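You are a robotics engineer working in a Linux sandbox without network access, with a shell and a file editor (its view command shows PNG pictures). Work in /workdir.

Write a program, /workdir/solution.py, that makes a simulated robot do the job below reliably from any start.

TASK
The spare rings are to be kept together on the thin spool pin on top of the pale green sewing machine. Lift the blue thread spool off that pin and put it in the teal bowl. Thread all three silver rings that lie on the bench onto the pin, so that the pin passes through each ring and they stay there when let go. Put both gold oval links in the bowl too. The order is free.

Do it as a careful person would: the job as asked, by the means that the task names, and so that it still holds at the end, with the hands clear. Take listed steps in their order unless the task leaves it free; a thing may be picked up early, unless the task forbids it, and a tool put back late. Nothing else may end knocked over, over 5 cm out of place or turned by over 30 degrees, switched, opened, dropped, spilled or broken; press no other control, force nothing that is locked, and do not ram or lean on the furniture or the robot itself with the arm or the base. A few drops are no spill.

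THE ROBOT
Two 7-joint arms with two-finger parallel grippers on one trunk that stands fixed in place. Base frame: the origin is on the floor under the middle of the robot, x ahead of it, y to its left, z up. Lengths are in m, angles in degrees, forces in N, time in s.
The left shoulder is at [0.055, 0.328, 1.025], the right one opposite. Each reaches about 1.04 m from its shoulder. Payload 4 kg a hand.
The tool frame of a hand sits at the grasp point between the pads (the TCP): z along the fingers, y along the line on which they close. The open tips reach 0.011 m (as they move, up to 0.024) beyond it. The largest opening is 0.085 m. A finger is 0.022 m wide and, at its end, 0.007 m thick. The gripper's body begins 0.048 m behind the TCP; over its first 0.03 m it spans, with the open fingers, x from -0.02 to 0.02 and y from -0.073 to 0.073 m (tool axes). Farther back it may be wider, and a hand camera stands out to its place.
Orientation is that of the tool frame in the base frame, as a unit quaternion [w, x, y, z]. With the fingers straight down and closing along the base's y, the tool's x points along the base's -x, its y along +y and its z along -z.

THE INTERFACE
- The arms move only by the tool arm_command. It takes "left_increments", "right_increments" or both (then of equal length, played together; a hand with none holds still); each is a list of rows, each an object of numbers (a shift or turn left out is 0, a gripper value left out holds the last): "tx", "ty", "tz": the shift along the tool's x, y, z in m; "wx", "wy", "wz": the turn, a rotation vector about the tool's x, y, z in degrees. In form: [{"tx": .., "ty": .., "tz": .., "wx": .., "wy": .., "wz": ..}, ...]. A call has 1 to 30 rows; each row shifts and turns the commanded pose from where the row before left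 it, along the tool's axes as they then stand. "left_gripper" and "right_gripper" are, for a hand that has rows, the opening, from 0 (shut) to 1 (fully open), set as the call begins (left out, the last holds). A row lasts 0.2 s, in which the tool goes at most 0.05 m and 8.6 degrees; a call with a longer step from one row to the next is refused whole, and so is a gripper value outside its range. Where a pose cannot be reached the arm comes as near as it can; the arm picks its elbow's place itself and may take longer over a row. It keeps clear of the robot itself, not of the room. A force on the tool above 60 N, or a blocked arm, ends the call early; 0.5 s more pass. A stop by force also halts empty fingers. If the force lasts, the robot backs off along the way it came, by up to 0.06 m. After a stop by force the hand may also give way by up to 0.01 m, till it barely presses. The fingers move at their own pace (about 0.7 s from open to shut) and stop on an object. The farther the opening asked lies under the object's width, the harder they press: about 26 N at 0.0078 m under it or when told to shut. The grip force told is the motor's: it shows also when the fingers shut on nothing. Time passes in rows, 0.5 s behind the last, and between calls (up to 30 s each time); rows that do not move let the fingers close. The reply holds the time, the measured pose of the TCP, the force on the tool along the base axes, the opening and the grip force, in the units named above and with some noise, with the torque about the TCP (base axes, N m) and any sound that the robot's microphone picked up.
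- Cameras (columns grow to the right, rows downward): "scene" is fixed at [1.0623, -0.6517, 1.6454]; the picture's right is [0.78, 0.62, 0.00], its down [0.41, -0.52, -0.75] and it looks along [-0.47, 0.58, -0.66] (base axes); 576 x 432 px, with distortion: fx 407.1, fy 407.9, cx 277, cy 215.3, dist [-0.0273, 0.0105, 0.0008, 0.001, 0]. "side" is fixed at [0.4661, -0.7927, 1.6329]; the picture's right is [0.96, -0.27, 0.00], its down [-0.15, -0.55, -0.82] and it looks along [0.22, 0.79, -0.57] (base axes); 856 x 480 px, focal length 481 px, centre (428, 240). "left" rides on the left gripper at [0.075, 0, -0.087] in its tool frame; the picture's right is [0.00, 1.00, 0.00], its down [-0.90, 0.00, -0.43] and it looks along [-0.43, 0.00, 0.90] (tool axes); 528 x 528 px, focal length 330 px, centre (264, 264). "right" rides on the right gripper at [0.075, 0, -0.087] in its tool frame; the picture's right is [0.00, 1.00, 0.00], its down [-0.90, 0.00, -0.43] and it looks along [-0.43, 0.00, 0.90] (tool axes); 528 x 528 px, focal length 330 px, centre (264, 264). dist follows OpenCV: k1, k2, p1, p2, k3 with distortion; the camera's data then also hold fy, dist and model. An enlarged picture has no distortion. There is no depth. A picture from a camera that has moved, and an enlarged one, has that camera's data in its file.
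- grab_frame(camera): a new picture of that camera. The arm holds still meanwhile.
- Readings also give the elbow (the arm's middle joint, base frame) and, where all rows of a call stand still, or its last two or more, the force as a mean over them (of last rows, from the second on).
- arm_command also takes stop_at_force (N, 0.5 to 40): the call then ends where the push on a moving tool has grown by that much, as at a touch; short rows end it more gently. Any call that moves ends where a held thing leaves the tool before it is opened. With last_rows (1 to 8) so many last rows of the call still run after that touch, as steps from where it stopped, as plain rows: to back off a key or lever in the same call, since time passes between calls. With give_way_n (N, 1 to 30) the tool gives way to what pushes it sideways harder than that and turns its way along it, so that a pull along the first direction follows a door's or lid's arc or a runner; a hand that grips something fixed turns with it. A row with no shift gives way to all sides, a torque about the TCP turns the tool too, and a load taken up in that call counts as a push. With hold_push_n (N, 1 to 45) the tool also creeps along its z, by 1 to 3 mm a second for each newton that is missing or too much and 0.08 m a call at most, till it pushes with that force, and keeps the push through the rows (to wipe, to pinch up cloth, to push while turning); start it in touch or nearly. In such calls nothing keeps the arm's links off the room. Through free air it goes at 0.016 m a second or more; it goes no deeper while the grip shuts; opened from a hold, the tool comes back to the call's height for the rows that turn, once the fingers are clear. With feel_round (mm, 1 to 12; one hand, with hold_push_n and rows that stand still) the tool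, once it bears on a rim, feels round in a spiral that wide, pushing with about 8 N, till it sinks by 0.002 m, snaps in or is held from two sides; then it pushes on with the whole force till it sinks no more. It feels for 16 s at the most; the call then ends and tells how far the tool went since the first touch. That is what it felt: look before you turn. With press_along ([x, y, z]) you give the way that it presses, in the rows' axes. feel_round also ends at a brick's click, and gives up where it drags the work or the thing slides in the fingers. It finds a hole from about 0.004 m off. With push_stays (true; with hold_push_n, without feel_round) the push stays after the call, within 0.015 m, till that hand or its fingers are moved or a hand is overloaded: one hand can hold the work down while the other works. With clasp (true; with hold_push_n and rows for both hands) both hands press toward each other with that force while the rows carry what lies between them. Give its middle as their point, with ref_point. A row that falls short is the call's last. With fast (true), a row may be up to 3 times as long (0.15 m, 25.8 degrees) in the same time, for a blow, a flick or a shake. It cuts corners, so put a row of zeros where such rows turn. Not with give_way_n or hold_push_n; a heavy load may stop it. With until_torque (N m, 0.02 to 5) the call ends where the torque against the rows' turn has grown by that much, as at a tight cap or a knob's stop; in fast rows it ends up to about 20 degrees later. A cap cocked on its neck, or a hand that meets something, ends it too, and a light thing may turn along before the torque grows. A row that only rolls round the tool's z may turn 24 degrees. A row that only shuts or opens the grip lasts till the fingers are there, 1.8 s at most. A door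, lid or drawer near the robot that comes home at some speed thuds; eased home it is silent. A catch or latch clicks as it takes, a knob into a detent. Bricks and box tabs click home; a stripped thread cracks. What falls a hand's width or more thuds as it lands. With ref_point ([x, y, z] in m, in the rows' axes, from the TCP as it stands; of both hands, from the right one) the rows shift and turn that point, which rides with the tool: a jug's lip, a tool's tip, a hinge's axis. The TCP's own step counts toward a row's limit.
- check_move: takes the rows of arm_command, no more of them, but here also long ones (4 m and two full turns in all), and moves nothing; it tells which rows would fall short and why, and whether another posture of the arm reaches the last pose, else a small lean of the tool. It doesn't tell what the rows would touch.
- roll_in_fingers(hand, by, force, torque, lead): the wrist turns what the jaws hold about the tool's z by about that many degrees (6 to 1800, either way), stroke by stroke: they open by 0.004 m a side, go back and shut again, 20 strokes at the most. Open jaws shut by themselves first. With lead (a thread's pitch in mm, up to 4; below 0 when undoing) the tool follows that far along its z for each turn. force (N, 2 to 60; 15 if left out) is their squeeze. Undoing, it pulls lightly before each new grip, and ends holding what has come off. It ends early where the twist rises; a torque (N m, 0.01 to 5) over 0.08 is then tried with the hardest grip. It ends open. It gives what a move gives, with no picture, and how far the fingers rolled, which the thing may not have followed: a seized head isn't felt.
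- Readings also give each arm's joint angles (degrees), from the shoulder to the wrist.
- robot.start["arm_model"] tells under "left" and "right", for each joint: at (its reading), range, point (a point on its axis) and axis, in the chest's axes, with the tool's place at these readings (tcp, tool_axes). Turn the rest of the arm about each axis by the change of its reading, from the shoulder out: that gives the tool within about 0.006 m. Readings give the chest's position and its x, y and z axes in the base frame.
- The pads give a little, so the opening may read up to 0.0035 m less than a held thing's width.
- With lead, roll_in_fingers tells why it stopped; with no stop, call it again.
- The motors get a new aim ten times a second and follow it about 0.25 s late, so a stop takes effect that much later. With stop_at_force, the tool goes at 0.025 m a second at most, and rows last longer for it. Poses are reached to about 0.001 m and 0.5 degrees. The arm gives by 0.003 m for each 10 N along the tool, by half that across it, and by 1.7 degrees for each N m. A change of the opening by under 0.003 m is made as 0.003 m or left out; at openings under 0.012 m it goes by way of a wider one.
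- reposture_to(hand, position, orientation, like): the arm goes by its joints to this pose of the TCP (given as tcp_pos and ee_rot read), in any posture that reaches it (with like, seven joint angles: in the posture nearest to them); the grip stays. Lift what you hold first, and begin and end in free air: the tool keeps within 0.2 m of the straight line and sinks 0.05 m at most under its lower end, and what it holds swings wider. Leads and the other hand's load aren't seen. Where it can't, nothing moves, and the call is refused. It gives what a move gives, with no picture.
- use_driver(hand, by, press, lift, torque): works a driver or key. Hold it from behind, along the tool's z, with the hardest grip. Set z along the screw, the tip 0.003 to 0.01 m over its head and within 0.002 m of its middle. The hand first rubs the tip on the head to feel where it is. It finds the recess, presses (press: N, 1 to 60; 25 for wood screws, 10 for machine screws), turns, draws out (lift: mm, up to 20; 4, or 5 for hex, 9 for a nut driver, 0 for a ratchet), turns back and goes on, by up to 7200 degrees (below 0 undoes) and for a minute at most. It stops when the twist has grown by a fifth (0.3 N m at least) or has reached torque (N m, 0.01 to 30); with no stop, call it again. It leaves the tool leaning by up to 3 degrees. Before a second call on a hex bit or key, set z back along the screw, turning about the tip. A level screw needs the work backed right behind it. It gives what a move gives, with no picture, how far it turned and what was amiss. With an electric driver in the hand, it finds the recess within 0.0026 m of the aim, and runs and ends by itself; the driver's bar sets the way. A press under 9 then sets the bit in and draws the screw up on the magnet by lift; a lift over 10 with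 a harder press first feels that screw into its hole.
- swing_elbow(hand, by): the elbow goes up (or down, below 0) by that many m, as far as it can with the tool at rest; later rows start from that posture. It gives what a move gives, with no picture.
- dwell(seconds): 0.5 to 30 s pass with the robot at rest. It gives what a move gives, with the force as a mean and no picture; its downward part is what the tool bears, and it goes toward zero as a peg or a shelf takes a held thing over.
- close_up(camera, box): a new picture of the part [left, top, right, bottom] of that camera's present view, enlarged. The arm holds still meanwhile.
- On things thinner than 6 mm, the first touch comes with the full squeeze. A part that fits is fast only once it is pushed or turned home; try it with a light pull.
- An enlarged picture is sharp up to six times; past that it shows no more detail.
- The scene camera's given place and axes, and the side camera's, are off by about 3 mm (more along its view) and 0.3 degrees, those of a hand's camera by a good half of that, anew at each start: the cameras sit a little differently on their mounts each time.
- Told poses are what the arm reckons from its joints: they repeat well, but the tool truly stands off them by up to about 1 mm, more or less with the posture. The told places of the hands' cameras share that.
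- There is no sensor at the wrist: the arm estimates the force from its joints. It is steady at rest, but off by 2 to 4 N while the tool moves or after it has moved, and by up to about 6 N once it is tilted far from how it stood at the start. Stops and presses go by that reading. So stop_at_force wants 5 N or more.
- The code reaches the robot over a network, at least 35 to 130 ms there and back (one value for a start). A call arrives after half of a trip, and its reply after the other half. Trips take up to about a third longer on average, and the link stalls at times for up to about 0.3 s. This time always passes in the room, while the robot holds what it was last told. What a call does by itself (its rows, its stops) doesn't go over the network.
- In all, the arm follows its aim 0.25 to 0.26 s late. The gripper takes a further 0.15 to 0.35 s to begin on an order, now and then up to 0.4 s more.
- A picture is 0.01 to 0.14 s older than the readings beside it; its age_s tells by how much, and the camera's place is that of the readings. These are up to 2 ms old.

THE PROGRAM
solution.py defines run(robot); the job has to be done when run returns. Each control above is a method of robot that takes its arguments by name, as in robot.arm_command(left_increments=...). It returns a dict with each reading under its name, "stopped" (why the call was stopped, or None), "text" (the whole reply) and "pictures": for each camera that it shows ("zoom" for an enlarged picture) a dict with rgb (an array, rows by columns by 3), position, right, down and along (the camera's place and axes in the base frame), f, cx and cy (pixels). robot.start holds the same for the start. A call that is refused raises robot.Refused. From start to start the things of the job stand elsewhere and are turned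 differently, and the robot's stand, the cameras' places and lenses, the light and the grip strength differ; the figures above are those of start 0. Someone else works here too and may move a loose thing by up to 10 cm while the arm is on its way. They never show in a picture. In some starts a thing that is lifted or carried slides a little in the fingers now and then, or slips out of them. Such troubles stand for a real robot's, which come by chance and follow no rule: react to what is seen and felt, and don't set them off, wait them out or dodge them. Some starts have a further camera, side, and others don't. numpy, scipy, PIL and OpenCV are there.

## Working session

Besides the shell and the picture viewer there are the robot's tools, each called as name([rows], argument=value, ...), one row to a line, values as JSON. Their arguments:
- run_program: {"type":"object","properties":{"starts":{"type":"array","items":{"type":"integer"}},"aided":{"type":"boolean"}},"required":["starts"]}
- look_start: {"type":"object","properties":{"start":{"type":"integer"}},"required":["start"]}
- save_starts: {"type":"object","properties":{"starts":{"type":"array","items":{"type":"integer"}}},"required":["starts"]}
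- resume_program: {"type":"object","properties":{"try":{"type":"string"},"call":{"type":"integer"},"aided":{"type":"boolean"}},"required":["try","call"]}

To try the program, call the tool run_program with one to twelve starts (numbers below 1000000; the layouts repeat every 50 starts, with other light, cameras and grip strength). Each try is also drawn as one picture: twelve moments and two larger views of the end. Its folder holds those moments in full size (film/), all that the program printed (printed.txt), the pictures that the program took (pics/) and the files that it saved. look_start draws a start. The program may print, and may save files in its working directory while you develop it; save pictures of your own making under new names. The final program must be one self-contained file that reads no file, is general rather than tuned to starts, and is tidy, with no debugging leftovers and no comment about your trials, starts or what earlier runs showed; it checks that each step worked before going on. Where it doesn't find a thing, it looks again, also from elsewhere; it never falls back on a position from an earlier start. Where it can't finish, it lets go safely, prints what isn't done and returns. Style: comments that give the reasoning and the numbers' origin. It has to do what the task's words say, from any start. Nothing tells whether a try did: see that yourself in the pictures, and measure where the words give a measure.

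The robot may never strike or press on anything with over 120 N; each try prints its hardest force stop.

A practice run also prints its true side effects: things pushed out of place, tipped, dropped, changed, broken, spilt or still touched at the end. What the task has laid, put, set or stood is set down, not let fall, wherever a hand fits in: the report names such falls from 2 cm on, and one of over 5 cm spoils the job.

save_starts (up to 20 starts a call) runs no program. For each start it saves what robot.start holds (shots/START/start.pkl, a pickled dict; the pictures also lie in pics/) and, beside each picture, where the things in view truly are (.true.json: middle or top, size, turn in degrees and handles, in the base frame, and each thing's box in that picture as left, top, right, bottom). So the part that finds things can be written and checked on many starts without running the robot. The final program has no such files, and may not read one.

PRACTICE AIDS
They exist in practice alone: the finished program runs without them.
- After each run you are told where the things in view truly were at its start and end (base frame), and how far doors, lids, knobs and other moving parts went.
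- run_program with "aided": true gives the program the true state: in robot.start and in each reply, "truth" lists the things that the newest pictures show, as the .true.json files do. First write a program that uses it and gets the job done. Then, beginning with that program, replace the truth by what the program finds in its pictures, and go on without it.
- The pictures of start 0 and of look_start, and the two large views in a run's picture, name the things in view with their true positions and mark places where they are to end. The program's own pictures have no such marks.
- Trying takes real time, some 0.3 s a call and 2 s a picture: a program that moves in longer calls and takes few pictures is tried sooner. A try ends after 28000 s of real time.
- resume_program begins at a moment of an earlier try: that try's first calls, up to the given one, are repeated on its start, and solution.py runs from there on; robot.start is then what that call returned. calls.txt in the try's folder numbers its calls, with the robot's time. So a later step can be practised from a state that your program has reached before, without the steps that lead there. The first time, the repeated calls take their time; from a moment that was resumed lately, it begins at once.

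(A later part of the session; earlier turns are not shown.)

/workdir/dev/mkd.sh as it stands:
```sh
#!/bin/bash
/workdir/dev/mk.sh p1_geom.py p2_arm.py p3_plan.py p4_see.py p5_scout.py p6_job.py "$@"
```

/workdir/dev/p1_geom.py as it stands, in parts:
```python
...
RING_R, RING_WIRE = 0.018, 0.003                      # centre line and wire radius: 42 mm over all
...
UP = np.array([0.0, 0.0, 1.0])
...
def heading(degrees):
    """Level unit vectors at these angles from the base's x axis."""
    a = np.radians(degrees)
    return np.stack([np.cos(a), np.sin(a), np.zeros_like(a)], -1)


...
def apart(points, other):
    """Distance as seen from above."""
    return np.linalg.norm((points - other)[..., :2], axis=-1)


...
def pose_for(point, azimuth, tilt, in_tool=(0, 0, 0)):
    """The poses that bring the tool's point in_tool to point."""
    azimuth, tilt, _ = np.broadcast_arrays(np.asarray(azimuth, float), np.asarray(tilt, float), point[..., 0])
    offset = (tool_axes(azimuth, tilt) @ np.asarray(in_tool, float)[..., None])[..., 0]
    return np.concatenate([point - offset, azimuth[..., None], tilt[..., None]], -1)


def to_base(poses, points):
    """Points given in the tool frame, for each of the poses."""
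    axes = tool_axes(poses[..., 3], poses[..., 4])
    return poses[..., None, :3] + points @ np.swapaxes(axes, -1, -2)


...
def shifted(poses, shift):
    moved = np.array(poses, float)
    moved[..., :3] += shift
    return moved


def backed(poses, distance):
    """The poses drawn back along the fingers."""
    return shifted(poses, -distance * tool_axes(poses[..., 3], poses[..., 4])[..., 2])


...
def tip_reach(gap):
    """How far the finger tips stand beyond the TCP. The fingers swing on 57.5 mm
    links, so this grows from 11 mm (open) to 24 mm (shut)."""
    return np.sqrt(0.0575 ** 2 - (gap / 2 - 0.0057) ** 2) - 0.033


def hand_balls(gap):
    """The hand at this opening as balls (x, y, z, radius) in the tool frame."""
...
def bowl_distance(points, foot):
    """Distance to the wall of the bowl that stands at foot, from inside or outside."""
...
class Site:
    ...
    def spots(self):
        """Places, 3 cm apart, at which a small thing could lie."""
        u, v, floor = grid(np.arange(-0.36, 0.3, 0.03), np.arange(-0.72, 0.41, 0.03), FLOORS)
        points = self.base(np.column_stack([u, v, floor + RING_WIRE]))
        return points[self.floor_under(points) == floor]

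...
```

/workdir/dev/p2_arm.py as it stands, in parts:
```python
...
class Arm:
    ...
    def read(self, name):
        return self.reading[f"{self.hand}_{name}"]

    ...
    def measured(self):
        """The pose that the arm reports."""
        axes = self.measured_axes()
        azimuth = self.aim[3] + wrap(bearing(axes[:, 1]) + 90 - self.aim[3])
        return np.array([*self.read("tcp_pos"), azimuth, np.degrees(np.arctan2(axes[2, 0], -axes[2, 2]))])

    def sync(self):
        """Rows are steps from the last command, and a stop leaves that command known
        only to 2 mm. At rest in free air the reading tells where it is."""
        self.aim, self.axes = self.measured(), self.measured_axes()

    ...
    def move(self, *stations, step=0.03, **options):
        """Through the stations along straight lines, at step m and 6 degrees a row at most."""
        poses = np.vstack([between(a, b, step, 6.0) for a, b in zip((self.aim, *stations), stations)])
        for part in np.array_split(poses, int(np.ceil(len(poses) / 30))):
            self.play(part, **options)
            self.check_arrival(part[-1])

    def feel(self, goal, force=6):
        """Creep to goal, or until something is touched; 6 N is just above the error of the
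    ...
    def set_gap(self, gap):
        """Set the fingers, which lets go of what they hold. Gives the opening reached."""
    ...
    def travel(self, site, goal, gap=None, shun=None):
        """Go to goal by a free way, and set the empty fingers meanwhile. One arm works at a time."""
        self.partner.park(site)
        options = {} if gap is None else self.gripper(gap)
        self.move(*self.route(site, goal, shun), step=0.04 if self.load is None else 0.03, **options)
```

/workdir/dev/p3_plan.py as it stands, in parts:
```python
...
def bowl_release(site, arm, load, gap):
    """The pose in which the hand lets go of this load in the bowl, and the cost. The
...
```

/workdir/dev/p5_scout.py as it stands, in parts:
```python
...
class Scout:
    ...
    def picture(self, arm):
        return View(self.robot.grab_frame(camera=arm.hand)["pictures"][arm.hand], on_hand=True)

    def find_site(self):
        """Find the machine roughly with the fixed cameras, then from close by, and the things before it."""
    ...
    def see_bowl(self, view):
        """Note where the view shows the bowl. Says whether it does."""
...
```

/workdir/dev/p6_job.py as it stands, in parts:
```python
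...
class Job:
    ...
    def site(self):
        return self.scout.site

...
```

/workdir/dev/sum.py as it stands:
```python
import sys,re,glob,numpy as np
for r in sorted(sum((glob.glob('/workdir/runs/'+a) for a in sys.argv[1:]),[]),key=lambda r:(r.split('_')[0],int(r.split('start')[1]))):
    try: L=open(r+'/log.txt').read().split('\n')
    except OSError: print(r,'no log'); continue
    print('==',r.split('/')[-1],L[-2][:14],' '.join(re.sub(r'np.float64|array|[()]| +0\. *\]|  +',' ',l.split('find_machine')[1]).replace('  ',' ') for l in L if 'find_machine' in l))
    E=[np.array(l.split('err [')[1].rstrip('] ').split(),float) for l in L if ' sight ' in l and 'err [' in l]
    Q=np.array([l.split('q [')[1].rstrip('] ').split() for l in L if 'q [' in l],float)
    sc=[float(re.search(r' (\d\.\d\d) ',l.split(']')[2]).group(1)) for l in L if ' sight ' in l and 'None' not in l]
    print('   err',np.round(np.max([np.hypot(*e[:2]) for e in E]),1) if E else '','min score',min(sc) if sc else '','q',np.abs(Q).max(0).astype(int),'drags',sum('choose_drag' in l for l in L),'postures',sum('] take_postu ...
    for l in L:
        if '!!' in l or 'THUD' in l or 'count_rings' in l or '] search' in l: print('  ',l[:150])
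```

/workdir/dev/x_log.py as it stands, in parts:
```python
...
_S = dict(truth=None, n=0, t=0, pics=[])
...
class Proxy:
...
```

```bash
cd /workdir/runs; ls; ls 018_start14; python3 ../dev/sum.py '017*' '018*' | cut -c1-170
```

```text
004_start0
005_start0
006_start0
007_start0
008_start0
009_start1
010_start2
010_start3
011_start3
012_start0
012_start3
013_start0
013_start28
014_start22
014_start23
014_start4
014_start5
014_start6
014_start7
014_start8
014_start9
015_start5
015_start9
016_start9
017_start10
018_start11
018_start12
018_start13
018_start14
018_start23
018_start7
calls.txt
film
film.png
log.txt
pics
printed.txt
shots.json
solution.py
== 017_start10 [310.4 #130]      [ 0.8848, -0.0576, ,  -0.4 ,  0.67     [ 0.8892, -0.0474, ,  0.1 ,  0.8 
   err 3.7 min score 0.86 q [114  64  82 126 133 107 157] drags 0 postures 3
   [ 84.0 #33] !! correct Lost it is not where it was seen [ 0.7486 -0.0133  0.802 ]
   [ 86.0 #34] search ('link', array([ 0.7486, -0.0133,  0.802 ]))
   [144.1 #64] search ('ring', None)
   [170.1 #76] !! lift Lost the jaws shut to 30 mm and missed it [ 0.5246 -0.1073  0.803 ]
   [177.2 #78] search ('ring', array([ 0.5246, -0.1073,  0.803 ]))
== 018_start7 [300.8 #108]      [0.8835, 0.0116, ,  -0.5 ,  0.64     [ 0.8905, -0.001 , ,  -0.4 ,  0.72 
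   err 2.4 min score 0.86 q [114  63  85 123 142 107 154] drags 0 postures 4
== 018_start11 [290.0 #115]      [0.928 , 0.0121, ,  -1.6 ,  0.56     [0.9377, 0.0002, ,  -0.4 ,  0.74 
   err 4.0 min score 0.86 q [107  68 102 118 147 108 155] drags 1 postures 3
== 018_start12 [629.2 #234]      [ 0.883 , -0.0048, ,  0.3 ,  0.73     [ 0.8896, -0.0039, ,  0.2 ,  0.81 
   err 4.4 min score 0.87 q [114  69  86 128 146 107 154] drags 2 postures 10
   [ 97.9 #32] !! move Lost it slipped out of the fingers [0.5491 0.0649 0.8595]
   [117.8 #34] search ('link', array([0.5491, 0.0649, 0.8595]))
   [270.6 #101] !! move Lost it slipped out of the fingers [ 0.7674 -0.167   0.8332]
   [272.7 #102] search ('ring', array([ 0.7674, -0.167 ,  0.8332]))
   [320.3 #112]    THUD
   [320.3 #112] !! move Lost it slipped out of the fingers [ 0.8307 -0.0184  1.1241]
   [324.8 #113]    THUD
   [337.1 #114] search ('ring', array([ 0.8307, -0.0184,  1.1241]))
   [431.3 #152] !! put_away Setback no hand can get at it 
   [431.3 #152] search ('ring', array([ 0.8307, -0.0184,  1.1241]))
   [483.6 #175] !! put_away Setback no hand can get at it 
   [488.4 #176] search ('ring', array([ 0.8307, -0.0184,  1.1241]))
   [566.8 #208] search ('ring', None)
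== 018_start13 [322.2 #131]      [ 0.9301, -0.0451, ,  0.0 ,  0.71     [ 0.9397, -0.0456, ,  0.3 ,  0.79 
   err 3.2 min score 0.87 q [112  72  91 126  52 106 167] drags 0 postures 4
   [ 69.1 #24] search ('link', None)
== 018_start14 [636.8 #257]      [0.9315, 0.004 , ,  -1.4 ,  0.71     [ 0.9405, -0.0016, ,  0.0 ,  0.81 
   err 4.7 min score 0.82 q [107  74 102 123 123 108 152] drags 1 postures 7
   [ 59.6 #19] !! move Lost it slipped out of the fingers [ 0.7264 -0.0299  0.8472]
   [ 59.6 #19] search ('link', array([ 0.7264, -0.0299,  0.8472]))
   [139.3 #57] !! move Lost it slipped out of the fingers [0.6436 0.3017 0.8493]
   [147.2 #60] search ('link', array([0.6436, 0.3017, 0.8493]))
   [184.1 #77] !! lift Lost the jaws shut to 15 mm and missed it [0.6521 0.3005 0.807 ]
   [186.8 #78] search ('link', array([0.6521, 0.3005, 0.807 ]))
   [226.2 #96] !! lift Lost the jaws shut to 15 mm and missed it [0.6603 0.3111 0.807 ]
   [231.4 #98] search ('link', array([0.6603, 0.3111, 0.807 ]))
   [264.1 #109] !! put_away Setback no hand can get at it 
   [264.1 #109] !! put_away Setback no hand can get at it 
   [402.3 #159]    THUD
   [402.3 #159] !! move Lost it slipped out of the fingers [ 0.8903 -0.0166  1.1266]
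   [402.3 #159] search ('ring', array([ 0.8903, -0.0166,  1.1266]))
   [438.8 #173] !! feel Lost it slipped out of the fingers [ 0.9313 -0.0016  1.0867]
   [439.4 #174] !! move Stuck the right arm did not get there (stopped in row 1 (right hand): the held thing left the tool; the commanded pose is now the
   [453.6 #177] search ('ring', array([ 0.9313, -0.0016,  1.0867]))
   [477.3 #187]  count_rings {'link': 1, 'spool': 1, 'ring': 2}
   [535.6 #212] search ('link', None)
   [574.9 #230] search ('ring', None)
== 018_start23 [700.6 #247]      [0.6933, 0.5584, ,  44.5 ,  0.57     [0.6968, 0.5539, ,  44.4 ,  0.85 
   err 1.9 min score 0.87 q [121  65  86 134 149 112 162] drags 1 postures 12
   [237.1 #91] !! move Lost it slipped out of the fingers [0.6395 0.2088 0.8331]
   [237.1 #91] search ('ring', array([0.6395, 0.2088, 0.8331]))
   [267.4 #101]    THUD
   [267.4 #101] !! move Lost it slipped out of the fingers [0.6557 0.4264 1.0144]
   [287.3 #103] search ('ring', array([0.6557, 0.4264, 1.0144]))
   [315.9 #113]    THUD
   [315.9 #113] !! move Lost it slipped out of the fingers [0.6524 0.5393 1.1221]
   [315.9 #113] search ('ring', array([0.6524, 0.5393, 1.1221]))
   [319.3 #114]    THUD
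   [336.4 #123]  count_rings {'link': 2, 'spool': 1, 'ring': 1}
   [412.6 #150]    THUD
   [412.6 #150] !! move Lost it slipped out of the fingers [0.6224 0.3803 1.0044]
   [415.3 #151] !! take_posture Stuck the left arm cannot take its posture: it found no way there; nothing moved 
   [432.1 #152] search ('ring', array([0.6224, 0.3803, 1.0044]))
   [549.7 #191] !! take_posture Stuck the left arm cannot take its posture: it found no way there; nothing moved 
   [549.7 #191] !! take_posture Stuck the left arm cannot take its posture: it found no way there; nothing moved 
   [562.0 #192] search ('ring', array([0.6224, 0.3803, 1.0044]))
   [647.3 #224] search ('ring', None)
   [682.5 #238] !! move Stuck the right arm did not get there (None) 
   [691.0 #241] !! move Stuck the right arm did not get there (None) 
```

```bash
cd /workdir/runs; grep -h -B1 -A0 -E 'slipped|left the tool' 0{12,13,14,15,16}*/printed.txt 0{12,13,14,15,16}*/log.txt 2>/dev/null | cut -c1-200 | head -50; echo; sed -n '/#5[3-9]\]\|#6[0-9]\]\|#7[0-8]\]/p' 018_start14/log.txt | grep -v take_in | cut -c1-210
```

```text
  state: t 143.6 left [ 0.3709  0.5478  1.1896 35.1163 25.2562] gap 0.0417 F [-1.4, -0.5, -1.5] q [-77.8, -10.1, -32.7, 92.7, -9.8, 71.0, 10.3] 
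  state: t 182.5 right [ 0.6889 -0.1222  1.0364 -6.3649 43.9946] gap 0.0184 F [1.2, 2.1, -2.1] q [65.2, 37.2, 60.8, 90.3, -25.7, 29.0, -10.8] stopped in row 8 (right hand): the held thing left the too
--
  state: t 194.9 left [ 0.371   0.5479  1.1893 35.0848 25.3291] gap 0.0852 F [-1.4, -1.1, -1.2] q [-78.3, -10.3, -33.0, 92.8, -10.1, 70.9, 10.6] 
  state: t 233.5 right [ 0.8124 -0.0564  1.1664 11.6527 50.9834] gap 0.0231 F [1.5, 0.6, -1.5] q [25.2, 36.2, 4.0, 54.2, 10.0, 39.7, -16.2] stopped in row 17 (right hand): the held thing left the tool
--
  state: t 247.0 left [ 0.3706  0.5487  1.1905 35.298  25.3138] gap 0.0852 F [-1.2, -0.9, -1.7] q [-80.0, -10.4, -34.0, 92.6, -10.6, 71.2, 11.1] 
  state: t 262.2 right [  0.6464   0.0412   0.942  105.0554  48.9037] gap 0.0204 F [1.4, 0.8, -1.1] q [18.7, 59.9, 17.3, 47.9, -63.6, 86.6, 108.2] stopped in row 3 (right hand): the held thing left th
--
SETBACK link it left the fingers
  state: t 71.6 left [  0.3551   0.5522   0.9248 -37.0393  32.3437] gap 0.0 F [1.6, 1.1, -1.6] q [-27.5, 25.7, 48.2, 117.9, 127.6, -70.8, -37.9] stopped in row 10 (left hand): the held thing left the 
--
  state: t 160.0 left [ 0.3723  0.5479  1.1905 34.8811 24.9367] gap 0.0851 F [0.0, 1.3, -0.1] q [-127.8, -24.8, -54.0, 91.7, -34.8, 82.4, 36.3] 
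  state: t 193.0 right [ 0.6314 -0.0339  0.8748 27.2399 48.2187] gap 0.0292 F [-1.8, -1.3, 0.7] q [163.2, -64.4, 108.1, 114.4, 127.8, 52.8, -93.0] stopped in row 6 (right hand): the held thing left th
--
SETBACK ring it left the fingers
  state: t 242.4 left [  0.8747   0.004    1.1122 -21.6304  58.3915] gap 0.0036 F [0.3, 3.9, 7.3] q [36.0, 48.3, 36.3, 52.9, 129.7, -30.1, -151.5] stopped in row 10 (left hand): the held thing left th
--
  state: t 120.2 left [ 0.3716  0.5476  1.1913 35.0573 24.8448] gap 0.0413 F [0.9, 0.6, -1.4] q [65.5, 21.9, 134.0, 94.1, 150.9, -80.0, -147.7] 
  state: t 136.0 right [ 0.8165 -0.0543  1.169  18.6386 54.0232] gap 0.0 F [0.0, 1.4, -1.3] q [13.2, 36.0, -15.4, 58.1, 19.9, 33.7, -13.6] stopped in row 17 (right hand): the held thing left the tool
--
  state: t 58.3 left [ 0.3711  0.5475  1.1891 34.8335 25.0386] gap 0.0352 F [1.1, -1.7, -0.7] q [63.3, 23.0, 134.0, 94.7, 148.8, -80.8, -145.4] 
  state: t 68.8 right [ 0.5259 -0.1235  0.8636 64.2567 43.9751] gap 0.0 F [1.6, -0.6, 0.0] q [-5.6, 35.4, -10.2, 120.0, -86.9, 32.3, 142.1] stopped in row 5 (right hand): the held thing left the tool;
--
  state: t 141.5 left [ 0.3715  0.5477  1.1894 34.8935 24.7951] gap 0.0422 F [1.3, -1.7, 0.9] q [47.4, 31.7, 133.4, 94.5, 138.1, -90.1, -134.4] 
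  state: t 181.9 right [ 0.876  -0.0535  1.1412 18.8831 53.6184] gap 0.0026 F [1.6, -2.0, -0.8] q [22.7, 45.1, 11.8, 44.7, -14.2, 37.5, 7.3] stopped in row 19 (right hand): the held thing left the too
--
  state: t 196.5 left [ 0.3731  0.5473  1.1891 34.8338 24.8695] gap 0.0851 F [1.0, -0.1, 1.0] q [47.1, 32.1, 133.3, 94.5, 137.8, -90.2, -134.2] 
  state: t 215.3 right [ 0.8651 -0.0528  1.1487 23.1717 52.6588] gap 0.0 F [0.8, -2.8, -0.9] q [36.6, 50.5, 59.9, 45.8, 111.7, -52.7, -147.8] stopped in row 21 (right hand): the held thing left the to

[130.5 #53]  set_gap 0.0150 -> 0.0244
[131.7 #54]  route [[-0.25, 0.16, 0.89], [-0.25, 0.16, 0.93], [-0.31, 0.31, 0.93]]
[137.2 #56]  picture left [ 0.634  0.305  0.926 -2.219 14.95 ] gap 0.0244 F [-0.9, -0.3, -0.7] q [-27  43 -53  87  44  56 -34]
[137.2 #56]  see_bowl (True, array([0.658 , 0.3013, 0.8   ]))
[139.3 #57]    stopped: stopped in row 5 (left hand): the held thing left the tool; the commanded pose is now the 
[139.3 #57] !! move Lost it slipped out of the fingers [0.6436 0.3017 0.8493]
[140.7 #58]  route [[-0.51, 0.64, 1.2]]
[144.0 #59] take_posture left [ 0.427  0.639  1.2   40.197 12.013] gap 0.0147 F [-1.9, 0.5, -0.9] q [-72  22 -54  60  21  94 -15]
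[147.2 #60]  take_posture left [ 0.427  0.638  1.2   39.986 11.913] gap 0.0147 F [-1.5, 0.9, -1.4] q [-40  15   0  62   0  91   0]
[147.2 #60] search ('link', array([0.6436, 0.3017, 0.8493]))
[147.2 #60]  route [[-0.45, 0.45, 0.98]]
[152.7 #62]  picture left [  0.49    0.448   0.981 -24.481  45.193] gap 0.0848 F [-0.1, -1.1, -1.2] q [-67  17 -29 123 -61  37 114]
[152.7 #62]  see_bowl (True, array([0.6564, 0.3009, 0.8   ]))
[152.7 #62]  route [[-0.51, 0.64, 1.2]]
[156.6 #63]  route [[-0.25, -0.05, 0.98]]
[161.1 #65]  picture right [ 0.691 -0.052  0.977 63.643 45.001] gap 0.0853 F [-0.9, -1.0, -2.0] q [-15  48 -46  79  -5  33  57]
[161.1 #65]  see_bowl (True, array([0.6597, 0.301 , 0.8   ]))
[161.1 #65]  route [[-0.25, 0.05, 0.98]]
[162.8 #67]  picture right [ 0.691  0.047  0.976 70.971 44.896] gap 0.0853 F [0.6, -1.3, -0.7] q [ -3  52 -43  68  -3  39  54]
[162.8 #67]  see_bowl (True, array([0.6546, 0.3052, 0.8   ]))
[162.8 #67]  route [[-0.51, -0.64, 1.2]]
[168.9 #68]  route [[-0.29, 0.31, 0.93]]
[172.9 #70]  picture left [ 0.655  0.307  0.928 -2.177  0.117] gap 0.0403 F [-1.3, -0.9, -0.2] q [ -3  45 -12  62   8  74  -5]
[172.9 #70]  see_bowl (True, array([0.6575, 0.3012, 0.8   ]))
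[172.9 #70]  in_bowl link [0.653 0.301 0.807] yaw -4 0.83 err [-0.2  0.3  1. ]
[172.9 #70]  search {'link': 1, 'spool': 0, 'ring': 0}
[172.9 #70] put_away link [0.653 0.301 0.807] yaw -4 0.66
[172.9 #70]  choose_grasp left [ 0.66   0.301  0.831 -4.071 12.   ] open 0.034 cost 8.3 
[172.9 #70]  route [[-0.29, 0.3, 0.93]]
[175.3 #72]  picture left [ 0.646  0.302  0.934 -3.912 11.83 ] gap 0.0344 F [-0.5, -0.4, -1.3] q [ -5  36 -12  80   9  53  -6]
[175.3 #72]  see_bowl (True, array([0.6584, 0.3006, 0.8   ]))
[175.3 #72]  in_bowl link [0.653 0.301 0.807] yaw -4 0.82 err [-0.5 -0.4  1. ]
[175.3 #72]  sight link [0.653 0.301 0.807] yaw -4 0.82 err [-0.5 -0.4  1. ]
[177.9 #74]  picture left [ 0.658  0.3    0.846 -3.912 11.83 ] gap 0.0344 F [-2.0, 0.6, -0.8] q [ -4  43 -11  84  11  42  -7]
[177.9 #74]  see_bowl (False, array([0.6584, 0.3006, 0.8   ]))
[177.9 #74]  in_bowl link [0.652 0.3   0.807] yaw -1 0.83 err [-0.9 -0.5  1. ]
[177.9 #74]  sight link [0.652 0.3   0.807] yaw -1 0.83 err [-0.9 -0.5  1. ]
[179.7 #75]  feel 0.0047 left [ 0.66   0.3    0.834 -1.595 12.513] gap 0.0349 F [-1.8, -0.8, 5.6] q [ -2  44  -9  85  11  40 -10]
[182.6 #76]    stopped: stopped in row 1 (left hand): the held thing left the tool; the commanded pose is now the 
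[182.6 #76]  set_gap 0.0150 -> 0.0147
[184.1 #77]  set_gap 0.0340 -> 0.0344
[184.1 #77] !! lift Lost the jaws shut to 15 mm and missed it [0.6521 0.3005 0.807 ]
[186.8 #78] search ('link', array([0.6521, 0.3005, 0.807 ]))
[186.8 #78]  route [[-0.45, 0.15, 0.98]]
```

```bash
cd /workdir/runs; grep -h -E 'choose_grasp|feel' 018_start7/log.txt 018_start23/log.txt | cut -c1-190 | head -44; cat ../dev/x_grasp.py | head -60
```

```text
[ 45.4 #12]  choose_grasp left [ 0.527 -0.111  0.825  5.144 44.   ] open 0.041 cost 0.8 
[ 56.6 #17]  feel 0.0003 left [ 0.528 -0.111  0.824  4.66  43.821] gap 0.0412 F [1.2, 2.1, 5.1] q [  45   54  -27   90   86   59 -126]
[ 70.2 #23]  feel -0.0017 left [  0.702   0.08    0.842 -21.325  15.036] gap 0.0240 F [-0.8, 1.3, 2.5] q [  0  62 -51  65  53  59 -29]
[ 80.8 #28]  choose_grasp right [ 0.576  0.171  0.825 69.    44.   ] open 0.041 cost 0.7 
[ 91.5 #33]  feel 0.0003 right [ 0.574  0.171  0.824 67.492 43.951] gap 0.0412 F [0.8, -0.3, 1.0] q [ 16  57 -34  89  10   3  31]
[102.8 #39]  feel 0.0004 right [ 0.698  0.081  0.844 32.458 15.339] gap 0.0248 F [0.7, 0.6, 0.2] q [ 29  63 -12  41  12  61  -5]
[105.8 #42]  choose_grasp left [  0.882   0.002   1.102 -21.729  60.   ] open 0.056 cost 2.4 
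[127.1 #48]  feel 0.0005 left [  0.879   0.002   1.102 -21.44   60.123] gap 0.0564 F [2.3, 4.6, 4.1] q [ 15  48 -18  54  32  21 -22]
[144.4 #54]  feel 0.0044 left [  0.7     0.081   0.849 -21.119   4.81 ] gap 0.0312 F [-2.7, 0.3, 5.9] q [ 12  62 -29  46  26  72 -12]
[147.8 #57]  choose_grasp left [  0.608  -0.05    0.823 -34.723  48.   ] open 0.057 cost 0.2 
[155.5 #62]  feel 0.0000 left [  0.606  -0.052   0.822 -34.743  47.715] gap 0.0572 F [0.7, 2.7, 2.6] q [ 52  48  25 109  29 -27 -40]
[177.9 #67]  feel 0.0006 left [  0.876   0.004   1.094 -21.669  58.104] gap 0.0408 F [0.3, 3.2, 4.3] q [ 16  48 -14  53  23  23 -15]
[181.3 #70]  choose_grasp right [ 0.885 -0.189  0.823  9.724 48.   ] open 0.057 cost 0.2 
[195.4 #76]  feel 0.0007 right [ 0.881 -0.187  0.822  9.595 48.202] gap 0.0572 F [1.7, -0.8, -0.9] q [ 10  60   0  71  10   1 -10]
[219.2 #81]  feel 0.0007 right [ 0.876 -0.005  1.1   21.884 58.138] gap 0.0412 F [1.5, -0.5, 0.1] q [20 46 -3 53  4 22 -2]
[222.4 #84]  choose_grasp left [  0.528  -0.227   0.823 -49.967  48.   ] open 0.057 cost 0.2 
[237.5 #90]  feel 0.0003 left [  0.529  -0.226   0.822 -50.116  48.17 ] gap 0.0584 F [0.0, 3.9, 2.5] q [  30   56  -32   95  136   24 -118]
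[257.6 #95]  feel 0.0004 left [  0.878   0.004   1.106 -21.885  58.285] gap 0.0408 F [0.9, 2.6, 5.3] q [  37   50   41   52  123  -32 -148]
[ 44.6 #13]  choose_grasp left [  0.631   0.44    0.822 -15.     60.   ] open 0.034 cost 7.5 
[ 54.0 #18]  feel 0.0013 left [ 0.638  0.431  0.825 37.817 44.253] gap 0.0000 F [1.0, 0.5, -1.1] q [ 38  53  52 116  36 -11 -88]
[ 63.8 #24]  choose_grasp left [  0.578   0.398   0.825 -30.898  44.   ] open 0.041 cost 0.8 
[ 71.6 #29]  feel 0.0005 left [  0.578   0.4     0.824 -30.543  43.883] gap 0.0399 F [0.5, 2.3, 0.4] q [-67  62 -61 119 -72 -11 141]
[ 87.8 #35]  feel 0.0008 left [ 0.359  0.58   0.846 40.147  9.908] gap 0.0245 F [1.0, 2.0, -3.4] q [ -84   41  -66  122 -118  -46  120]
[106.5 #40]  choose_grasp left [  0.469   0.33    0.826 -35.395  32.   ] open 0.041 cost 1.8 
[114.6 #45]  feel 0.0001 left [  0.468   0.328   0.825 -36.218  31.861] gap 0.0411 F [-0.9, 0.5, 1.1] q [-59  46 -58 134 -72 -12 128]
[129.7 #51]  feel -0.0002 left [ 0.357  0.581  0.841 40.397 10.017] gap 0.0245 F [0.6, 0.6, -1.1] q [-35  23   6 124  -7  23   7]
[132.6 #54]  choose_grasp left [ 0.693  0.553  1.107 19.36  22.   ] open 0.056 cost 1.9 
[145.4 #59]  feel -0.0003 left [ 0.693  0.553  1.105 19.353 21.759] gap 0.0564 F [0.3, 0.5, -1.5] q [-18  35   3  50  -2  73   1]
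[164.0 #65]  feel 0.0026 left [ 0.363  0.586  0.849 39.954 10.246] gap 0.0320 F [1.5, 1.6, 1.6] q [-28  23  15 123 -14  25  14]
[166.9 #68]  choose_grasp left [ 0.517  0.538  0.824 64.977 44.   ] open 0.057 cost 0.2 
[173.6 #73]  feel 0.0005 left [ 0.515  0.54   0.823 64.74  44.171] gap 0.0568 F [3.0, 2.8, -1.7] q [ 34  52  54 124   1  -3 -67]
[192.4 #78]  feel 0.0012 left [ 0.69   0.552  1.094 19.438 44.197] gap 0.0411 F [1.6, 2.2, -3.1] q [  20   31   64   88  123  -41 -137]
[214.7 #83]  choose_grasp left [  0.637   0.21    0.824 -21.927  44.   ] open 0.057 cost 0.0 
[222.9 #88]  feel 0.0000 left [  0.634   0.211   0.822 -21.914  43.88 ] gap 0.0559 F [1.0, 1.5, -1.8] q [-10  44 -22 120  -2 -23  24]
[241.6 #93]  choose_grasp left [ 0.755  0.374  0.824 53.976 44.   ] open 0.057 cost 0.2 
[248.5 #98]  feel 0.0003 left [ 0.753  0.373  0.823 54.243 44.02 ] gap 0.0571 F [1.1, 2.2, -3.2] q [  21   57   15   77 -133  -39   76]
[292.0 #105]  choose_grasp left [ 0.67   0.403  0.824 47.156 44.   ] open 0.057 cost 0.2 
[298.9 #110]  feel 0.0005 left [ 0.669  0.402  0.823 47.171 43.963] gap 0.0571 F [1.2, 0.2, -0.9] q [  34   52   38  103   47   13 -106]
[333.3 #122]  feel 0.0068 left [ 0.696  0.552  1.102 49.375 30.017] gap 0.0287 F [0.8, 0.2, -0.2] q [-16  34 -10  58  27  67 -46]
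[385.9 #142]  choose_grasp left [ 0.636  0.209  0.824 28.504 44.   ] open 0.057 cost 0.2 
[395.7 #147]  feel 0.0000 left [ 0.634  0.207  0.822 28.196 43.825] gap 0.0571 F [1.4, 1.1, -1.5] q [  1  56 -46 106 -77 -69  46]
[511.6 #176]  choose_grasp left [ 0.6    0.47   0.824 44.815 44.   ] open 0.057 cost 0.1 
[526.1 #182]  feel 0.0006 left [ 0.597  0.468  0.823 44.713 43.911] gap 0.0571 F [1.9, 2.0, -1.6] q [  13   42   16  119  117   24 -162]
[544.4 #187]  feel 0.0008 left [ 0.69   0.552  1.1   19.408 44.093] gap 0.0411 F [2.9, 0.3, -2.7] q [  20   30   62   88  126  -41 -140]

def trial(job, arm, thing, tilt, dz, under, xoff):
    site = job.site; job.n += 1
    thing.centre[2] = BENCH_Z + thing.half_height
    width = 0.0248 if thing.kind == 'link' else 0.0405
    az = arm.aim[3] + (wrap(bearing(thing.axis) - arm.aim[3], 180) if thing.kind == 'link' else 0)
    opening = width + 0.016
    # the low corner touches the bench xoff ahead of the thing's middle
    pose = pose_for(thing.centre - UP * thing.half_height + xoff * heading(az), az, float(tilt), (-0.011, 0, tip_reach(width)))
    G = arm.hand + '_gripper'
    arm.move(shifted(pose, 0.02 * UP), shifted(pose, 0.008 * UP), step=0.015)
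    arm.aim = arm.measured()
    arm.move(shifted(pose, dz * UP), step=0.004)
    arm.play([arm.aim], **{G: max(0, width - under) / .085})
    b = arm.measured(); f1 = arm.read('ft_force'); g1 = arm.read('finger_gap'); gf = arm.read('grip_force')
    up = shifted(pose, 0.018 * UP); t0 = arm.reading['time']
    ok = arm.play(list(between(arm.aim, up, 0.006, 5)) + [shifted(up, [0.02, 0, 0]), shifted(up, [-0.02, 0, 0]), up] * 2)
    g2 = arm.read('finger_gap'); held = ok and abs(g2 - width) < 0.002
    print(job.n, thing.kind, 'tilt', tilt, 'xoff %.0f (%.1f) dz %.1f under %.0f' % (xoff * 1e3, 1e3 * (xoff + (b - pose)[:3] @ heading(az)), dz * 1e3, under * 1e3), 'HELD' if held else 'LOST', '%.1fs' % (arm.reading['time'] - t0), '| z shut %.1f' % ((b[2] - pose[2]) * 1e3), 'Fz', f1[2], 'gap', g1, g2, 'grip', gf, arm.read('grip_force'))
    if held:
        arm.move(shifted(pose, 0.001 * UP), step=0.01)
    arm.play([arm.aim] * 4 + [shifted(pose, 0.02 * UP)], **{G: opening / .085})
    seen = [t for t in job.eyes.look(site, arm, 'x') if t.kind == thing.kind]
    t = min(seen, key=lambda t: np.linalg.norm(t.centre - thing.centre)) if seen else None
    if t is not None: thing.centre, thing.axis = t.centre.copy(), t.axis


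def run(robot):
    job = Job(robot); job.prepare(); job.n = 0
    site = job.site
    site.things = job.eyes.things(robot.start['truth'])
    site.bowl = [np.array([*x['centre'][:2], .8]) for x in robot.start['truth'] if x['name'] == 'bowl'][0]
    best = None
    for t in site.things:
        for arm in job.arms:
            if t.kind != 'link': continue
            az = arm.facing(t.centre) + wrap(bearing(t.axis) - arm.facing(t.centre), 180)
            P = pose_for(t.centre, az + 0 * np.array([30., 54]), np.array([30., 54]), (-0.011, 0, .022))
            c = arm.strain(P).max() + 10 * (site.clearance(P, hand_balls(.04), floor=BENCH_Z).min() < .01) + abs(az - arm.facing(t.centre)) / 200
            if best is None or c < best[0]: best = c, t, arm, P[0]
    c, thing, arm, P = best; print(c, thing, arm.hand, P)
    arm.set_gap(0.041); arm.travel(site, look_pose(P))
    seen = [t for t in job.eyes.look(site, arm, 'x') if t.kind == thing.kind]
    t = min(seen, key=lambda t: np.linalg.norm(t.centre - thing.centre)); thing.centre, thing.axis = t.centre.copy(), t.axis
    rows = [(tilt, -1.5, 25, x) for tilt in (30, 38, 46, 54) for x in (-3, 0, 3)] + [(46, 0.5, 25, 0), (46, 1.2, 25, 0), (46, -1.5, 25, 6), (46, -1.5, 25, -6), (15, -1.5, 25, 0), (22, -1.5, 25, 0)]
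    for tilt, dz, under, x in rows:
        try:
            trial(job, arm, thing, tilt, dz / 1e3, under / 1e3, x / 1e3)
        except Setback as e:
            print('setback', e, arm.measured(), arm.read('joint angles'))
```

```bash
cd /workdir/runs; grep -l -E 'HELD|LOST' */printed.txt; grep -h -E 'HELD|LOST' 00[5-9]*/printed.txt 01[01]*/printed.txt | grep -E 'link' | cut -c1-150 | grep -E 'tilt (0|5|8|10|12|15|20|22|25) ' | head -40
```

```text
010_start2/printed.txt
010_start3/printed.txt
011_start3/printed.txt
012_start0/printed.txt
012_start3/printed.txt
014_start6/printed.txt
015_start9/printed.txt
016_start9/printed.txt
link tilt 0 dz -1.0 under 2.0 HELD | z at -1.0 shut 0.1 Fz 0.1 0.8 gap 0.0248 0.0248 grip 17.2 34.4 True (array([-0.    ,  0.001 , -0.0002]), 0, [0.81
link tilt 0 dz -1.0 under 3.0 HELD | z at -0.9 shut 0.0 Fz 1.8 1.3 gap 0.0248 0.0248 grip 17.1 17.0 True (array([ 0.0013,  0.0012, -0.0001]), 0, [0.81
link tilt 0 dz -1.0 under 4.0 HELD | z at -0.5 shut -0.2 Fz 1.4 1.0 gap 0.0248 0.0248 grip 17.9 17.2 True (array([-0.0006,  0.001 , -0.0007]), 0, [0.8
link tilt 0 dz -1.0 under 5.0 HELD | z at -0.9 shut 0.0 Fz 1.1 0.7 gap 0.0248 0.0248 grip 16.6 16.8 True (array([ 0.0006,  0.0012, -0.0001]), 0, [0.81
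link tilt 0 dz -1.0 under 6.0 HELD | z at -0.5 shut -0.2 Fz 1.2 -0.2 gap 0.0248 0.0248 grip 17.7 17.5 True (array([0.0006, 0.0011, 0.    ]), 0, [0.819
link tilt 15 dz -1.0 under 2.0 LOST | z at 0.2 shut 0.5 Fz 0.3 0.7 gap 0.0236 0.0236 grip 0.1 0.1 True (array([-0.0044,  0.0007,  0.0188]), 0, [0.8, 0
link tilt 15 dz -1.0 under 3.0 LOST | z at 0.2 shut 3.8 Fz 1.3 5.7 gap 0.0189 0.0177 grip 2.7 0.0 False (array([-0.0019,  0.0018,  0.0149]), 0, [0.8, 
link tilt 15 dz -1.0 under 4.0 LOST | z at -0.8 shut 4.1 Fz 0.1 5.1 gap 0.018 0.0204 grip 2.9 0.2 False (array([-0.0023,  0.0017,  0.0137]), 0, [0.8, 
link tilt 0 dz -1.0 under 2.0 HELD | z at -1.3 shut -0.5 Fz 1.1 2.6 gap 0.0248 0.0248 grip 2.1 1.8 True (array([ 0.0001, -0.0002, -0.0002]), 0, [0.818
link tilt 0 dz -1.0 under 3.0 HELD | z at -1.2 shut -0.4 Fz -1.1 0.5 gap 0.0248 0.0248 grip 3.7 3.7 True (array([-0.0006,  0.0003, -0.001 ]), 0, [0.81
link tilt 0 dz -1.0 under 4.0 LOST | z at -1.1 shut -0.2 Fz -0.6 1.5 gap 0.0248 0.0212 grip 6.0 0.0 False (array([-0.0006, -0.0003,  0.0137]), 0, [0.8
link tilt 0 dz -1.0 under 5.0 LOST | z at -0.7 shut -0.3 Fz -1.0 1.5 gap 0.0248 0.0193 grip 20.4 0.1 False (array([ 0.0003, -0.0005,  0.0093]), 0, [0.
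link tilt 0 dz -1.0 under 6.0 LOST | z at -1.6 shut -0.2 Fz -1.1 1.8 gap 0.0248 0.0137 grip 19.7 0.1 False (array([-0.0011, -0.0006,  0.008 ]), 0, [0.
link tilt 15 dz -1.0 under 2.0 LOST | z at -1.2 shut -0.5 Fz -0.2 2.4 gap 0.0245 0.0229 grip 2.3 0.0 True (array([-0.0053,  0.0004,  0.0175]), 0, [0.8
link tilt 15 dz -1.0 under 3.0 LOST | z at -1.1 shut 0.7 Fz 0.0 3.4 gap 0.0232 0.022 grip 1.9 0.1 True (array([-0.0046,  0.0008,  0.0177]), 0, [0.8, 0
link tilt 15 dz -1.0 under 4.0 LOST | z at -1.0 shut 1.3 Fz -1.2 2.2 gap 0.022 0.0209 grip 1.4 0.0 True (array([-0.0038,  0.0007,  0.0181]), 0, [0.8, 
1 link out tilt 0 under 2.0 LOST 1.8s | z at -1.7 shut -0.5 Fz -1.7 1.3 gap 0.0248 0.0223 grip 3.4 0.0 (array([ 0.0004, -0.0002,  0.0183]), 0)
2 link out tilt 0 under 5.0 LOST 1.2s | z at -1.9 shut -0.3 Fz -1.0 2.4 gap 0.0248 0.0196 grip 20.0 0.0 (array([-0.001 ,  0.0007,  0.0096]), 0)
3 link wall tilt 0 under 42.0 LOST 1.2s | z at -0.3 shut 0.3 Fz 2.3 4.4 gap 0.0059 0.0 grip 19.6 17.7 (array([ 0.0014, -0.0013,  0.0105]), 0)
4 link wall tilt 0 under 2.0 LOST 1.4s | z at -0.3 shut -0.3 Fz 2.7 2.8 gap 0.0068 0.0036 grip 5.0 0.0 (array([ 0.0009, -0.0009,  0.0122]), 0)
```

```bash
cd /workdir/runs; for r in 010_start2 010_start3 011_start3 012_start0 012_start3; do echo $r; grep -h -E 'HELD|LOST' $r/printed.txt | grep link | cut -c1-118 ; done | head -75
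```

```text
010_start2
link tilt 0 dz -1.0 under 2.0 HELD | z at -1.0 shut 0.1 Fz 0.1 0.8 gap 0.0248 0.0248 grip 17.2 34.4 True (array([-0.  
link tilt 0 dz -1.0 under 3.0 HELD | z at -0.9 shut 0.0 Fz 1.8 1.3 gap 0.0248 0.0248 grip 17.1 17.0 True (array([ 0.00
link tilt 0 dz -1.0 under 4.0 HELD | z at -0.5 shut -0.2 Fz 1.4 1.0 gap 0.0248 0.0248 grip 17.9 17.2 True (array([-0.0
link tilt 0 dz -1.0 under 5.0 HELD | z at -0.9 shut 0.0 Fz 1.1 0.7 gap 0.0248 0.0248 grip 16.6 16.8 True (array([ 0.00
link tilt 0 dz -1.0 under 6.0 HELD | z at -0.5 shut -0.2 Fz 1.2 -0.2 gap 0.0248 0.0248 grip 17.7 17.5 True (array([0.0
link tilt 15 dz -1.0 under 2.0 LOST | z at 0.2 shut 0.5 Fz 0.3 0.7 gap 0.0236 0.0236 grip 0.1 0.1 True (array([-0.0044
link tilt 15 dz -1.0 under 3.0 LOST | z at 0.2 shut 3.8 Fz 1.3 5.7 gap 0.0189 0.0177 grip 2.7 0.0 False (array([-0.001
link tilt 15 dz -1.0 under 4.0 LOST | z at -0.8 shut 4.1 Fz 0.1 5.1 gap 0.018 0.0204 grip 2.9 0.2 False (array([-0.002
link tilt 30 dz -1.0 under 2.0 LOST | z at -0.7 shut -0.3 Fz 1.7 2.9 gap 0.0245 0.0328 grip 34.7 0.4 False (array([-0.
link tilt 30 dz -1.0 under 3.0 HELD | z at -1.5 shut -0.1 Fz 2.2 2.5 gap 0.0245 0.0245 grip 17.0 17.0 True (array([0.0
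link tilt 30 dz -1.0 under 4.0 HELD | z at -0.8 shut -0.4 Fz 1.4 2.6 gap 0.0245 0.0245 grip 17.7 17.6 True (array([0.0
010_start3
link tilt 0 dz -1.0 under 2.0 HELD | z at -1.3 shut -0.5 Fz 1.1 2.6 gap 0.0248 0.0248 grip 2.1 1.8 True (array([ 0.000
link tilt 0 dz -1.0 under 3.0 HELD | z at -1.2 shut -0.4 Fz -1.1 0.5 gap 0.0248 0.0248 grip 3.7 3.7 True (array([-0.00
link tilt 0 dz -1.0 under 4.0 LOST | z at -1.1 shut -0.2 Fz -0.6 1.5 gap 0.0248 0.0212 grip 6.0 0.0 False (array([-0.0
link tilt 0 dz -1.0 under 5.0 LOST | z at -0.7 shut -0.3 Fz -1.0 1.5 gap 0.0248 0.0193 grip 20.4 0.1 False (array([ 0.
link tilt 0 dz -1.0 under 6.0 LOST | z at -1.6 shut -0.2 Fz -1.1 1.8 gap 0.0248 0.0137 grip 19.7 0.1 False (array([-0.
link tilt 15 dz -1.0 under 2.0 LOST | z at -1.2 shut -0.5 Fz -0.2 2.4 gap 0.0245 0.0229 grip 2.3 0.0 True (array([-0.0
link tilt 15 dz -1.0 under 3.0 LOST | z at -1.1 shut 0.7 Fz 0.0 3.4 gap 0.0232 0.022 grip 1.9 0.1 True (array([-0.0046
link tilt 15 dz -1.0 under 4.0 LOST | z at -1.0 shut 1.3 Fz -1.2 2.2 gap 0.022 0.0209 grip 1.4 0.0 True (array([-0.003
link tilt 30 dz -1.0 under 2.0 HELD | z at -0.8 shut -0.4 Fz -0.1 0.1 gap 0.0245 0.0245 grip 2.3 2.6 True (array([ 0.0
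link tilt 30 dz -1.0 under 3.0 HELD | z at -0.9 shut -0.8 Fz 0.0 0.3 gap 0.0245 0.0245 grip 4.0 3.7 True (array([ 0.00
link tilt 30 dz -1.0 under 4.0 HELD | z at -0.5 shut -0.3 Fz -0.8 -0.6 gap 0.0239 0.0239 grip 5.4 5.5 True (array([0.0
011_start3
1 link out tilt 0 under 2.0 LOST 1.8s | z at -1.7 shut -0.5 Fz -1.7 1.3 gap 0.0248 0.0223 grip 3.4 0.0 (array([ 0.0004
2 link out tilt 0 under 5.0 LOST 1.2s | z at -1.9 shut -0.3 Fz -1.0 2.4 gap 0.0248 0.0196 grip 20.0 0.0 (array([-0.001
3 link wall tilt 0 under 42.0 LOST 1.2s | z at -0.3 shut 0.3 Fz 2.3 4.4 gap 0.0059 0.0 grip 19.6 17.7 (array([ 0.0014,
4 link wall tilt 0 under 2.0 LOST 1.4s | z at -0.3 shut -0.3 Fz 2.7 2.8 gap 0.0068 0.0036 grip 5.0 0.0 (array([ 0.0009
5 link out tilt 30 under 5.0 HELD 8.8s | z at -1.7 shut -0.6 Fz -1.5 2.3 gap 0.0245 0.0245 grip 20.5 20.1 (array([ 0.0
6 link wall tilt 30 under 42.0 HELD 8.6s | z at -0.4 shut -0.5 Fz 2.5 3.3 gap 0.0059 0.0059 grip 19.4 19.4 (array([-0.
012_start0
1 link tilt 30 xoff -3 (-3.0) dz -1.5 under 25 HELD 2.5s | z shut 0.0 Fz 1.9 gap 0.0236 0.0236 grip 25.8 25.8
2 link tilt 30 xoff 0 (0.2) dz -1.5 under 25 HELD 2.6s | z shut 0.1 Fz 1.0 gap 0.0245 0.0245 grip 25.0 26.1
3 link tilt 30 xoff 3 (4.3) dz -1.5 under 25 HELD 2.6s | z shut 0.0 Fz 3.4 gap 0.024 0.024 grip 26.1 25.9
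4 link tilt 38 xoff -3 (-2.6) dz -1.5 under 25 HELD 2.6s | z shut 0.1 Fz 1.6 gap 0.024 0.024 grip 25.9 25.7
5 link tilt 38 xoff 0 (0.8) dz -1.5 under 25 HELD 2.5s | z shut 0.3 Fz 2.1 gap 0.0248 0.0248 grip 25.9 25.6
6 link tilt 38 xoff 3 (3.3) dz -1.5 under 25 HELD 2.7s | z shut 0.3 Fz 1.0 gap 0.0245 0.0236 grip 25.6 25.7
7 link tilt 46 xoff -3 (-2.6) dz -1.5 under 25 HELD 2.7s | z shut 0.2 Fz 2.2 gap 0.0236 0.0236 grip 25.6 25.0
8 link tilt 46 xoff 0 (-0.3) dz -1.5 under 25 HELD 2.7s | z shut 0.1 Fz 2.7 gap 0.0245 0.0245 grip 25.7 25.7
9 link tilt 46 xoff 3 (2.5) dz -1.5 under 25 HELD 2.5s | z shut 0.2 Fz 1.7 gap 0.0248 0.0248 grip 25.7 25.9
10 link tilt 54 xoff -3 (-2.8) dz -1.5 under 25 HELD 2.5s | z shut 0.2 Fz 0.3 gap 0.0236 0.0236 grip 25.6 25.3
11 link tilt 54 xoff 0 (0.2) dz -1.5 under 25 HELD 2.5s | z shut 0.2 Fz 3.1 gap 0.0245 0.0245 grip 25.5 26.1
12 link tilt 54 xoff 3 (3.1) dz -1.5 under 25 HELD 2.7s | z shut 0.1 Fz 2.9 gap 0.0248 0.0248 grip 26.3 25.6
13 link tilt 46 xoff 0 (0.4) dz 0.5 under 25 LOST 2.3s | z shut 1.0 Fz -1.5 gap 0.0 0.0 grip 14.8 14.7
14 link tilt 46 xoff 0 (-0.1) dz 1.2 under 25 HELD 2.5s | z shut 0.6 Fz -0.5 gap 0.0245 0.0245 grip 25.8 25.5
15 link tilt 46 xoff 6 (6.6) dz -1.5 under 25 HELD 2.6s | z shut 0.1 Fz 3.1 gap 0.0236 0.0236 grip 25.9 26.2
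16 link tilt 46 xoff -6 (-5.7) dz -1.5 under 25 HELD 2.5s | z shut 0.1 Fz 2.0 gap 0.0228 0.0228 grip 26.2 25.6
17 link tilt 15 xoff 0 (0.6) dz -1.5 under 25 LOST 1.1s | z shut 0.5 Fz 4.9 gap 0.0245 0.0 grip 25.7 20.4
18 link tilt 22 xoff 0 (0.5) dz -1.5 under 25 LOST 1.0s | z shut 0.8 Fz 3.6 gap 0.0245 0.0 grip 26.0 19.0
012_start3
1 link tilt 30 xoff -3 (-3.0) dz -1.5 under 25 HELD 2.6s | z shut -0.2 Fz 0.8 gap 0.0239 0.0239 grip 20.6 21.2
2 link tilt 30 xoff 0 (0.0) dz -1.5 under 25 HELD 2.6s | z shut -0.1 Fz 0.4 gap 0.0245 0.0245 grip 20.6 20.9
3 link tilt 30 xoff 3 (3.2) dz -1.5 under 25 HELD 2.8s | z shut -0.1 Fz 0.5 gap 0.0239 0.0239 grip 20.5 21.1
4 link tilt 38 xoff -3 (-3.2) dz -1.5 under 25 HELD 2.6s | z shut -0.2 Fz 1.7 gap 0.0236 0.0236 grip 20.5 20.8
5 link tilt 38 xoff 0 (-0.2) dz -1.5 under 25 HELD 2.6s | z shut 0.0 Fz 2.5 gap 0.0245 0.0245 grip 20.7 21.0
6 link tilt 38 xoff 3 (3.0) dz -1.5 under 25 HELD 2.6s | z shut 0.0 Fz 2.6 gap 0.0245 0.0245 grip 20.9 20.5
7 link tilt 46 xoff -3 (-3.1) dz -1.5 under 25 HELD 2.6s | z shut 0.0 Fz 3.1 gap 0.0236 0.0236 grip 20.3 20.3
8 link tilt 46 xoff 0 (-0.4) dz -1.5 under 25 HELD 2.8s | z shut -0.2 Fz 3.2 gap 0.0245 0.0245 grip 20.3 21.1
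9 link tilt 46 xoff 3 (3.4) dz -1.5 under 25 HELD 2.6s | z shut -0.2 Fz 2.7 gap 0.0245 0.0245 grip 20.7 20.9
10 link tilt 54 xoff -3 (-2.9) dz -1.5 under 25 HELD 2.6s | z shut -0.2 Fz 0.7 gap 0.0236 0.0236 grip 20.7 20.6
11 link tilt 54 xoff 0 (0.2) dz -1.5 under 25 HELD 2.6s | z shut -0.1 Fz 3.1 gap 0.0245 0.0245 grip 20.5 20.2
12 link tilt 54 xoff 3 (2.6) dz -1.5 under 25 HELD 2.6s | z shut 0.0 Fz 1.6 gap 0.0248 0.0248 grip 21.1 20.6
13 link tilt 46 xoff 0 (-0.2) dz 0.5 under 25 HELD 2.4s | z shut -0.1 Fz -0.4 gap 0.0245 0.0245 grip 20.7 21.3
14 link tilt 46 xoff 0 (-0.5) dz 1.2 under 25 HELD 2.4s | z shut 0.0 Fz -2.5 gap 0.0245 0.0245 grip 20.7 21.0
15 link tilt 46 xoff 6 (6.1) dz -1.5 under 25 HELD 2.6s | z shut -0.1 Fz 0.9 gap 0.0236 0.0236 grip 20.7 20.6
16 link tilt 46 xoff -6 (-5.6) dz -1.5 under 25 HELD 2.6s | z shut -0.1 Fz 2.0 gap 0.0229 0.0229 grip 20.7 20.7
17 link tilt 15 xoff 0 (0.6) dz -1.5 under 25 HELD 2.7s | z shut -0.2 Fz 2.9 gap 0.0248 0.0248 grip 21.4 20.7
18 link tilt 22 xoff 0 (1.1) dz -1.5 under 25 LOST 1.0s | z shut 2.2 Fz 3.9 gap 0.0236 0.0 grip 21.3 11.2
```

```bash
cd /workdir/dev; cat > x_bowl.py <<'EOF'

def truth(name):
    return [x for x in _S['truth'] if x['name'] == name]
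def run(robot):
    robot = Proxy(robot)
    job = Job(robot); job.scout.find_site(); site = job.site
    tips = np.array([[0, 0, 0.03, 0.004]])
    arm, pose, cost = min(((arm, *bowl_release(site, arm, tips, 0.04)) for arm in job.arms), key=lambda x: x[2])
    az = pose[3]
    def look():
        arm.travel(site, pose_for(site.bowl + 0.09 * UP, az, 0.0, (0, 0, 0.024)), gap=0.04)
        job.scout.see_bowl(job.scout.picture(arm))
        b = truth('bowl')[0]
        print('bowl', site.bowl, b)
        site.bowl = np.array([*b['centre'][:2], 0.8])
    look()
    for gap in (0.0, 0.010, 0.018, 0.026, 0.030, 0.034, 0.040, 0.05):
        arm.set_gap(gap); g = max(arm.gap, 0)
        p = pose_for(site.bowl + 0.0 * UP, az, 0.0, (0, 0, tip_reach(g)))
        arm.move(shifted(p, 0.025 * UP), step=0.015); arm.sync()
        h = arm.feel(p, force=5)
        print('gap %.4f tips z %.4f' % (g, h), arm.read('ft_force'), (arm.measured() - p)[:2].round(4))
        arm.move(shifted(p, 0.03 * UP), step=0.015); arm.sync()
    look()
    for gap, tilt, ahead in [(0.0, 20, 0), (0.0, 28, 0), (0.0, 34, 0.006), (0.012, 20, 0), (0.012, 26, 0), (0.012, 30, 0.004), (0.030, 10, 0), (0.030, 16, 0), (0.030, 22, 0), (0.030, 28, 0)]:
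        arm.set_gap(gap); g = max(arm.gap, 0)
        p = pose_for(site.bowl + ahead * heading(az), az, float(tilt), (-0.011, 0, tip_reach(g)))
        arm.move(backed(p, 0.07), backed(p, 0.03), step=0.015); arm.sync()
        h = arm.feel(p, force=5)
        room = bowl_distance(to_base(shifted(p, 0.004 * UP), hand_balls(g)[:, :3]), site.bowl) - hand_balls(g)[:, 3]
        print('gap %.4f tilt %d tips z %.4f' % (g, tilt, h), arm.read('ft_force'), 'model room %.4f' % room[hand_balls(g)[:, 2] < -0.005].min())
        arm.move(backed(p, 0.08), step=0.015); arm.sync()
        look()
    # the bench, for comparison
    arm.set_gap(0.0)
    spot = site.spots(); spot = spot[(spot[:, 2] < 0.81) & (apart(spot, site.bowl) > 0.14)]
    spot = spot[np.argmin(apart(spot, site.bowl + 0.15 * heading(az - 90)))] - RING_WIRE * UP
    p = pose_for(spot, az, 0.0, (0, 0, tip_reach(0)))
    arm.travel(site, shifted(p, 0.03 * UP)); arm.sync()
    print('bench', arm.feel(shifted(p, -0.005 * UP), force=5) - 0.005)
EOF
./mkd.sh x_log.py x_bowl.py
```

```text
(no output)
```

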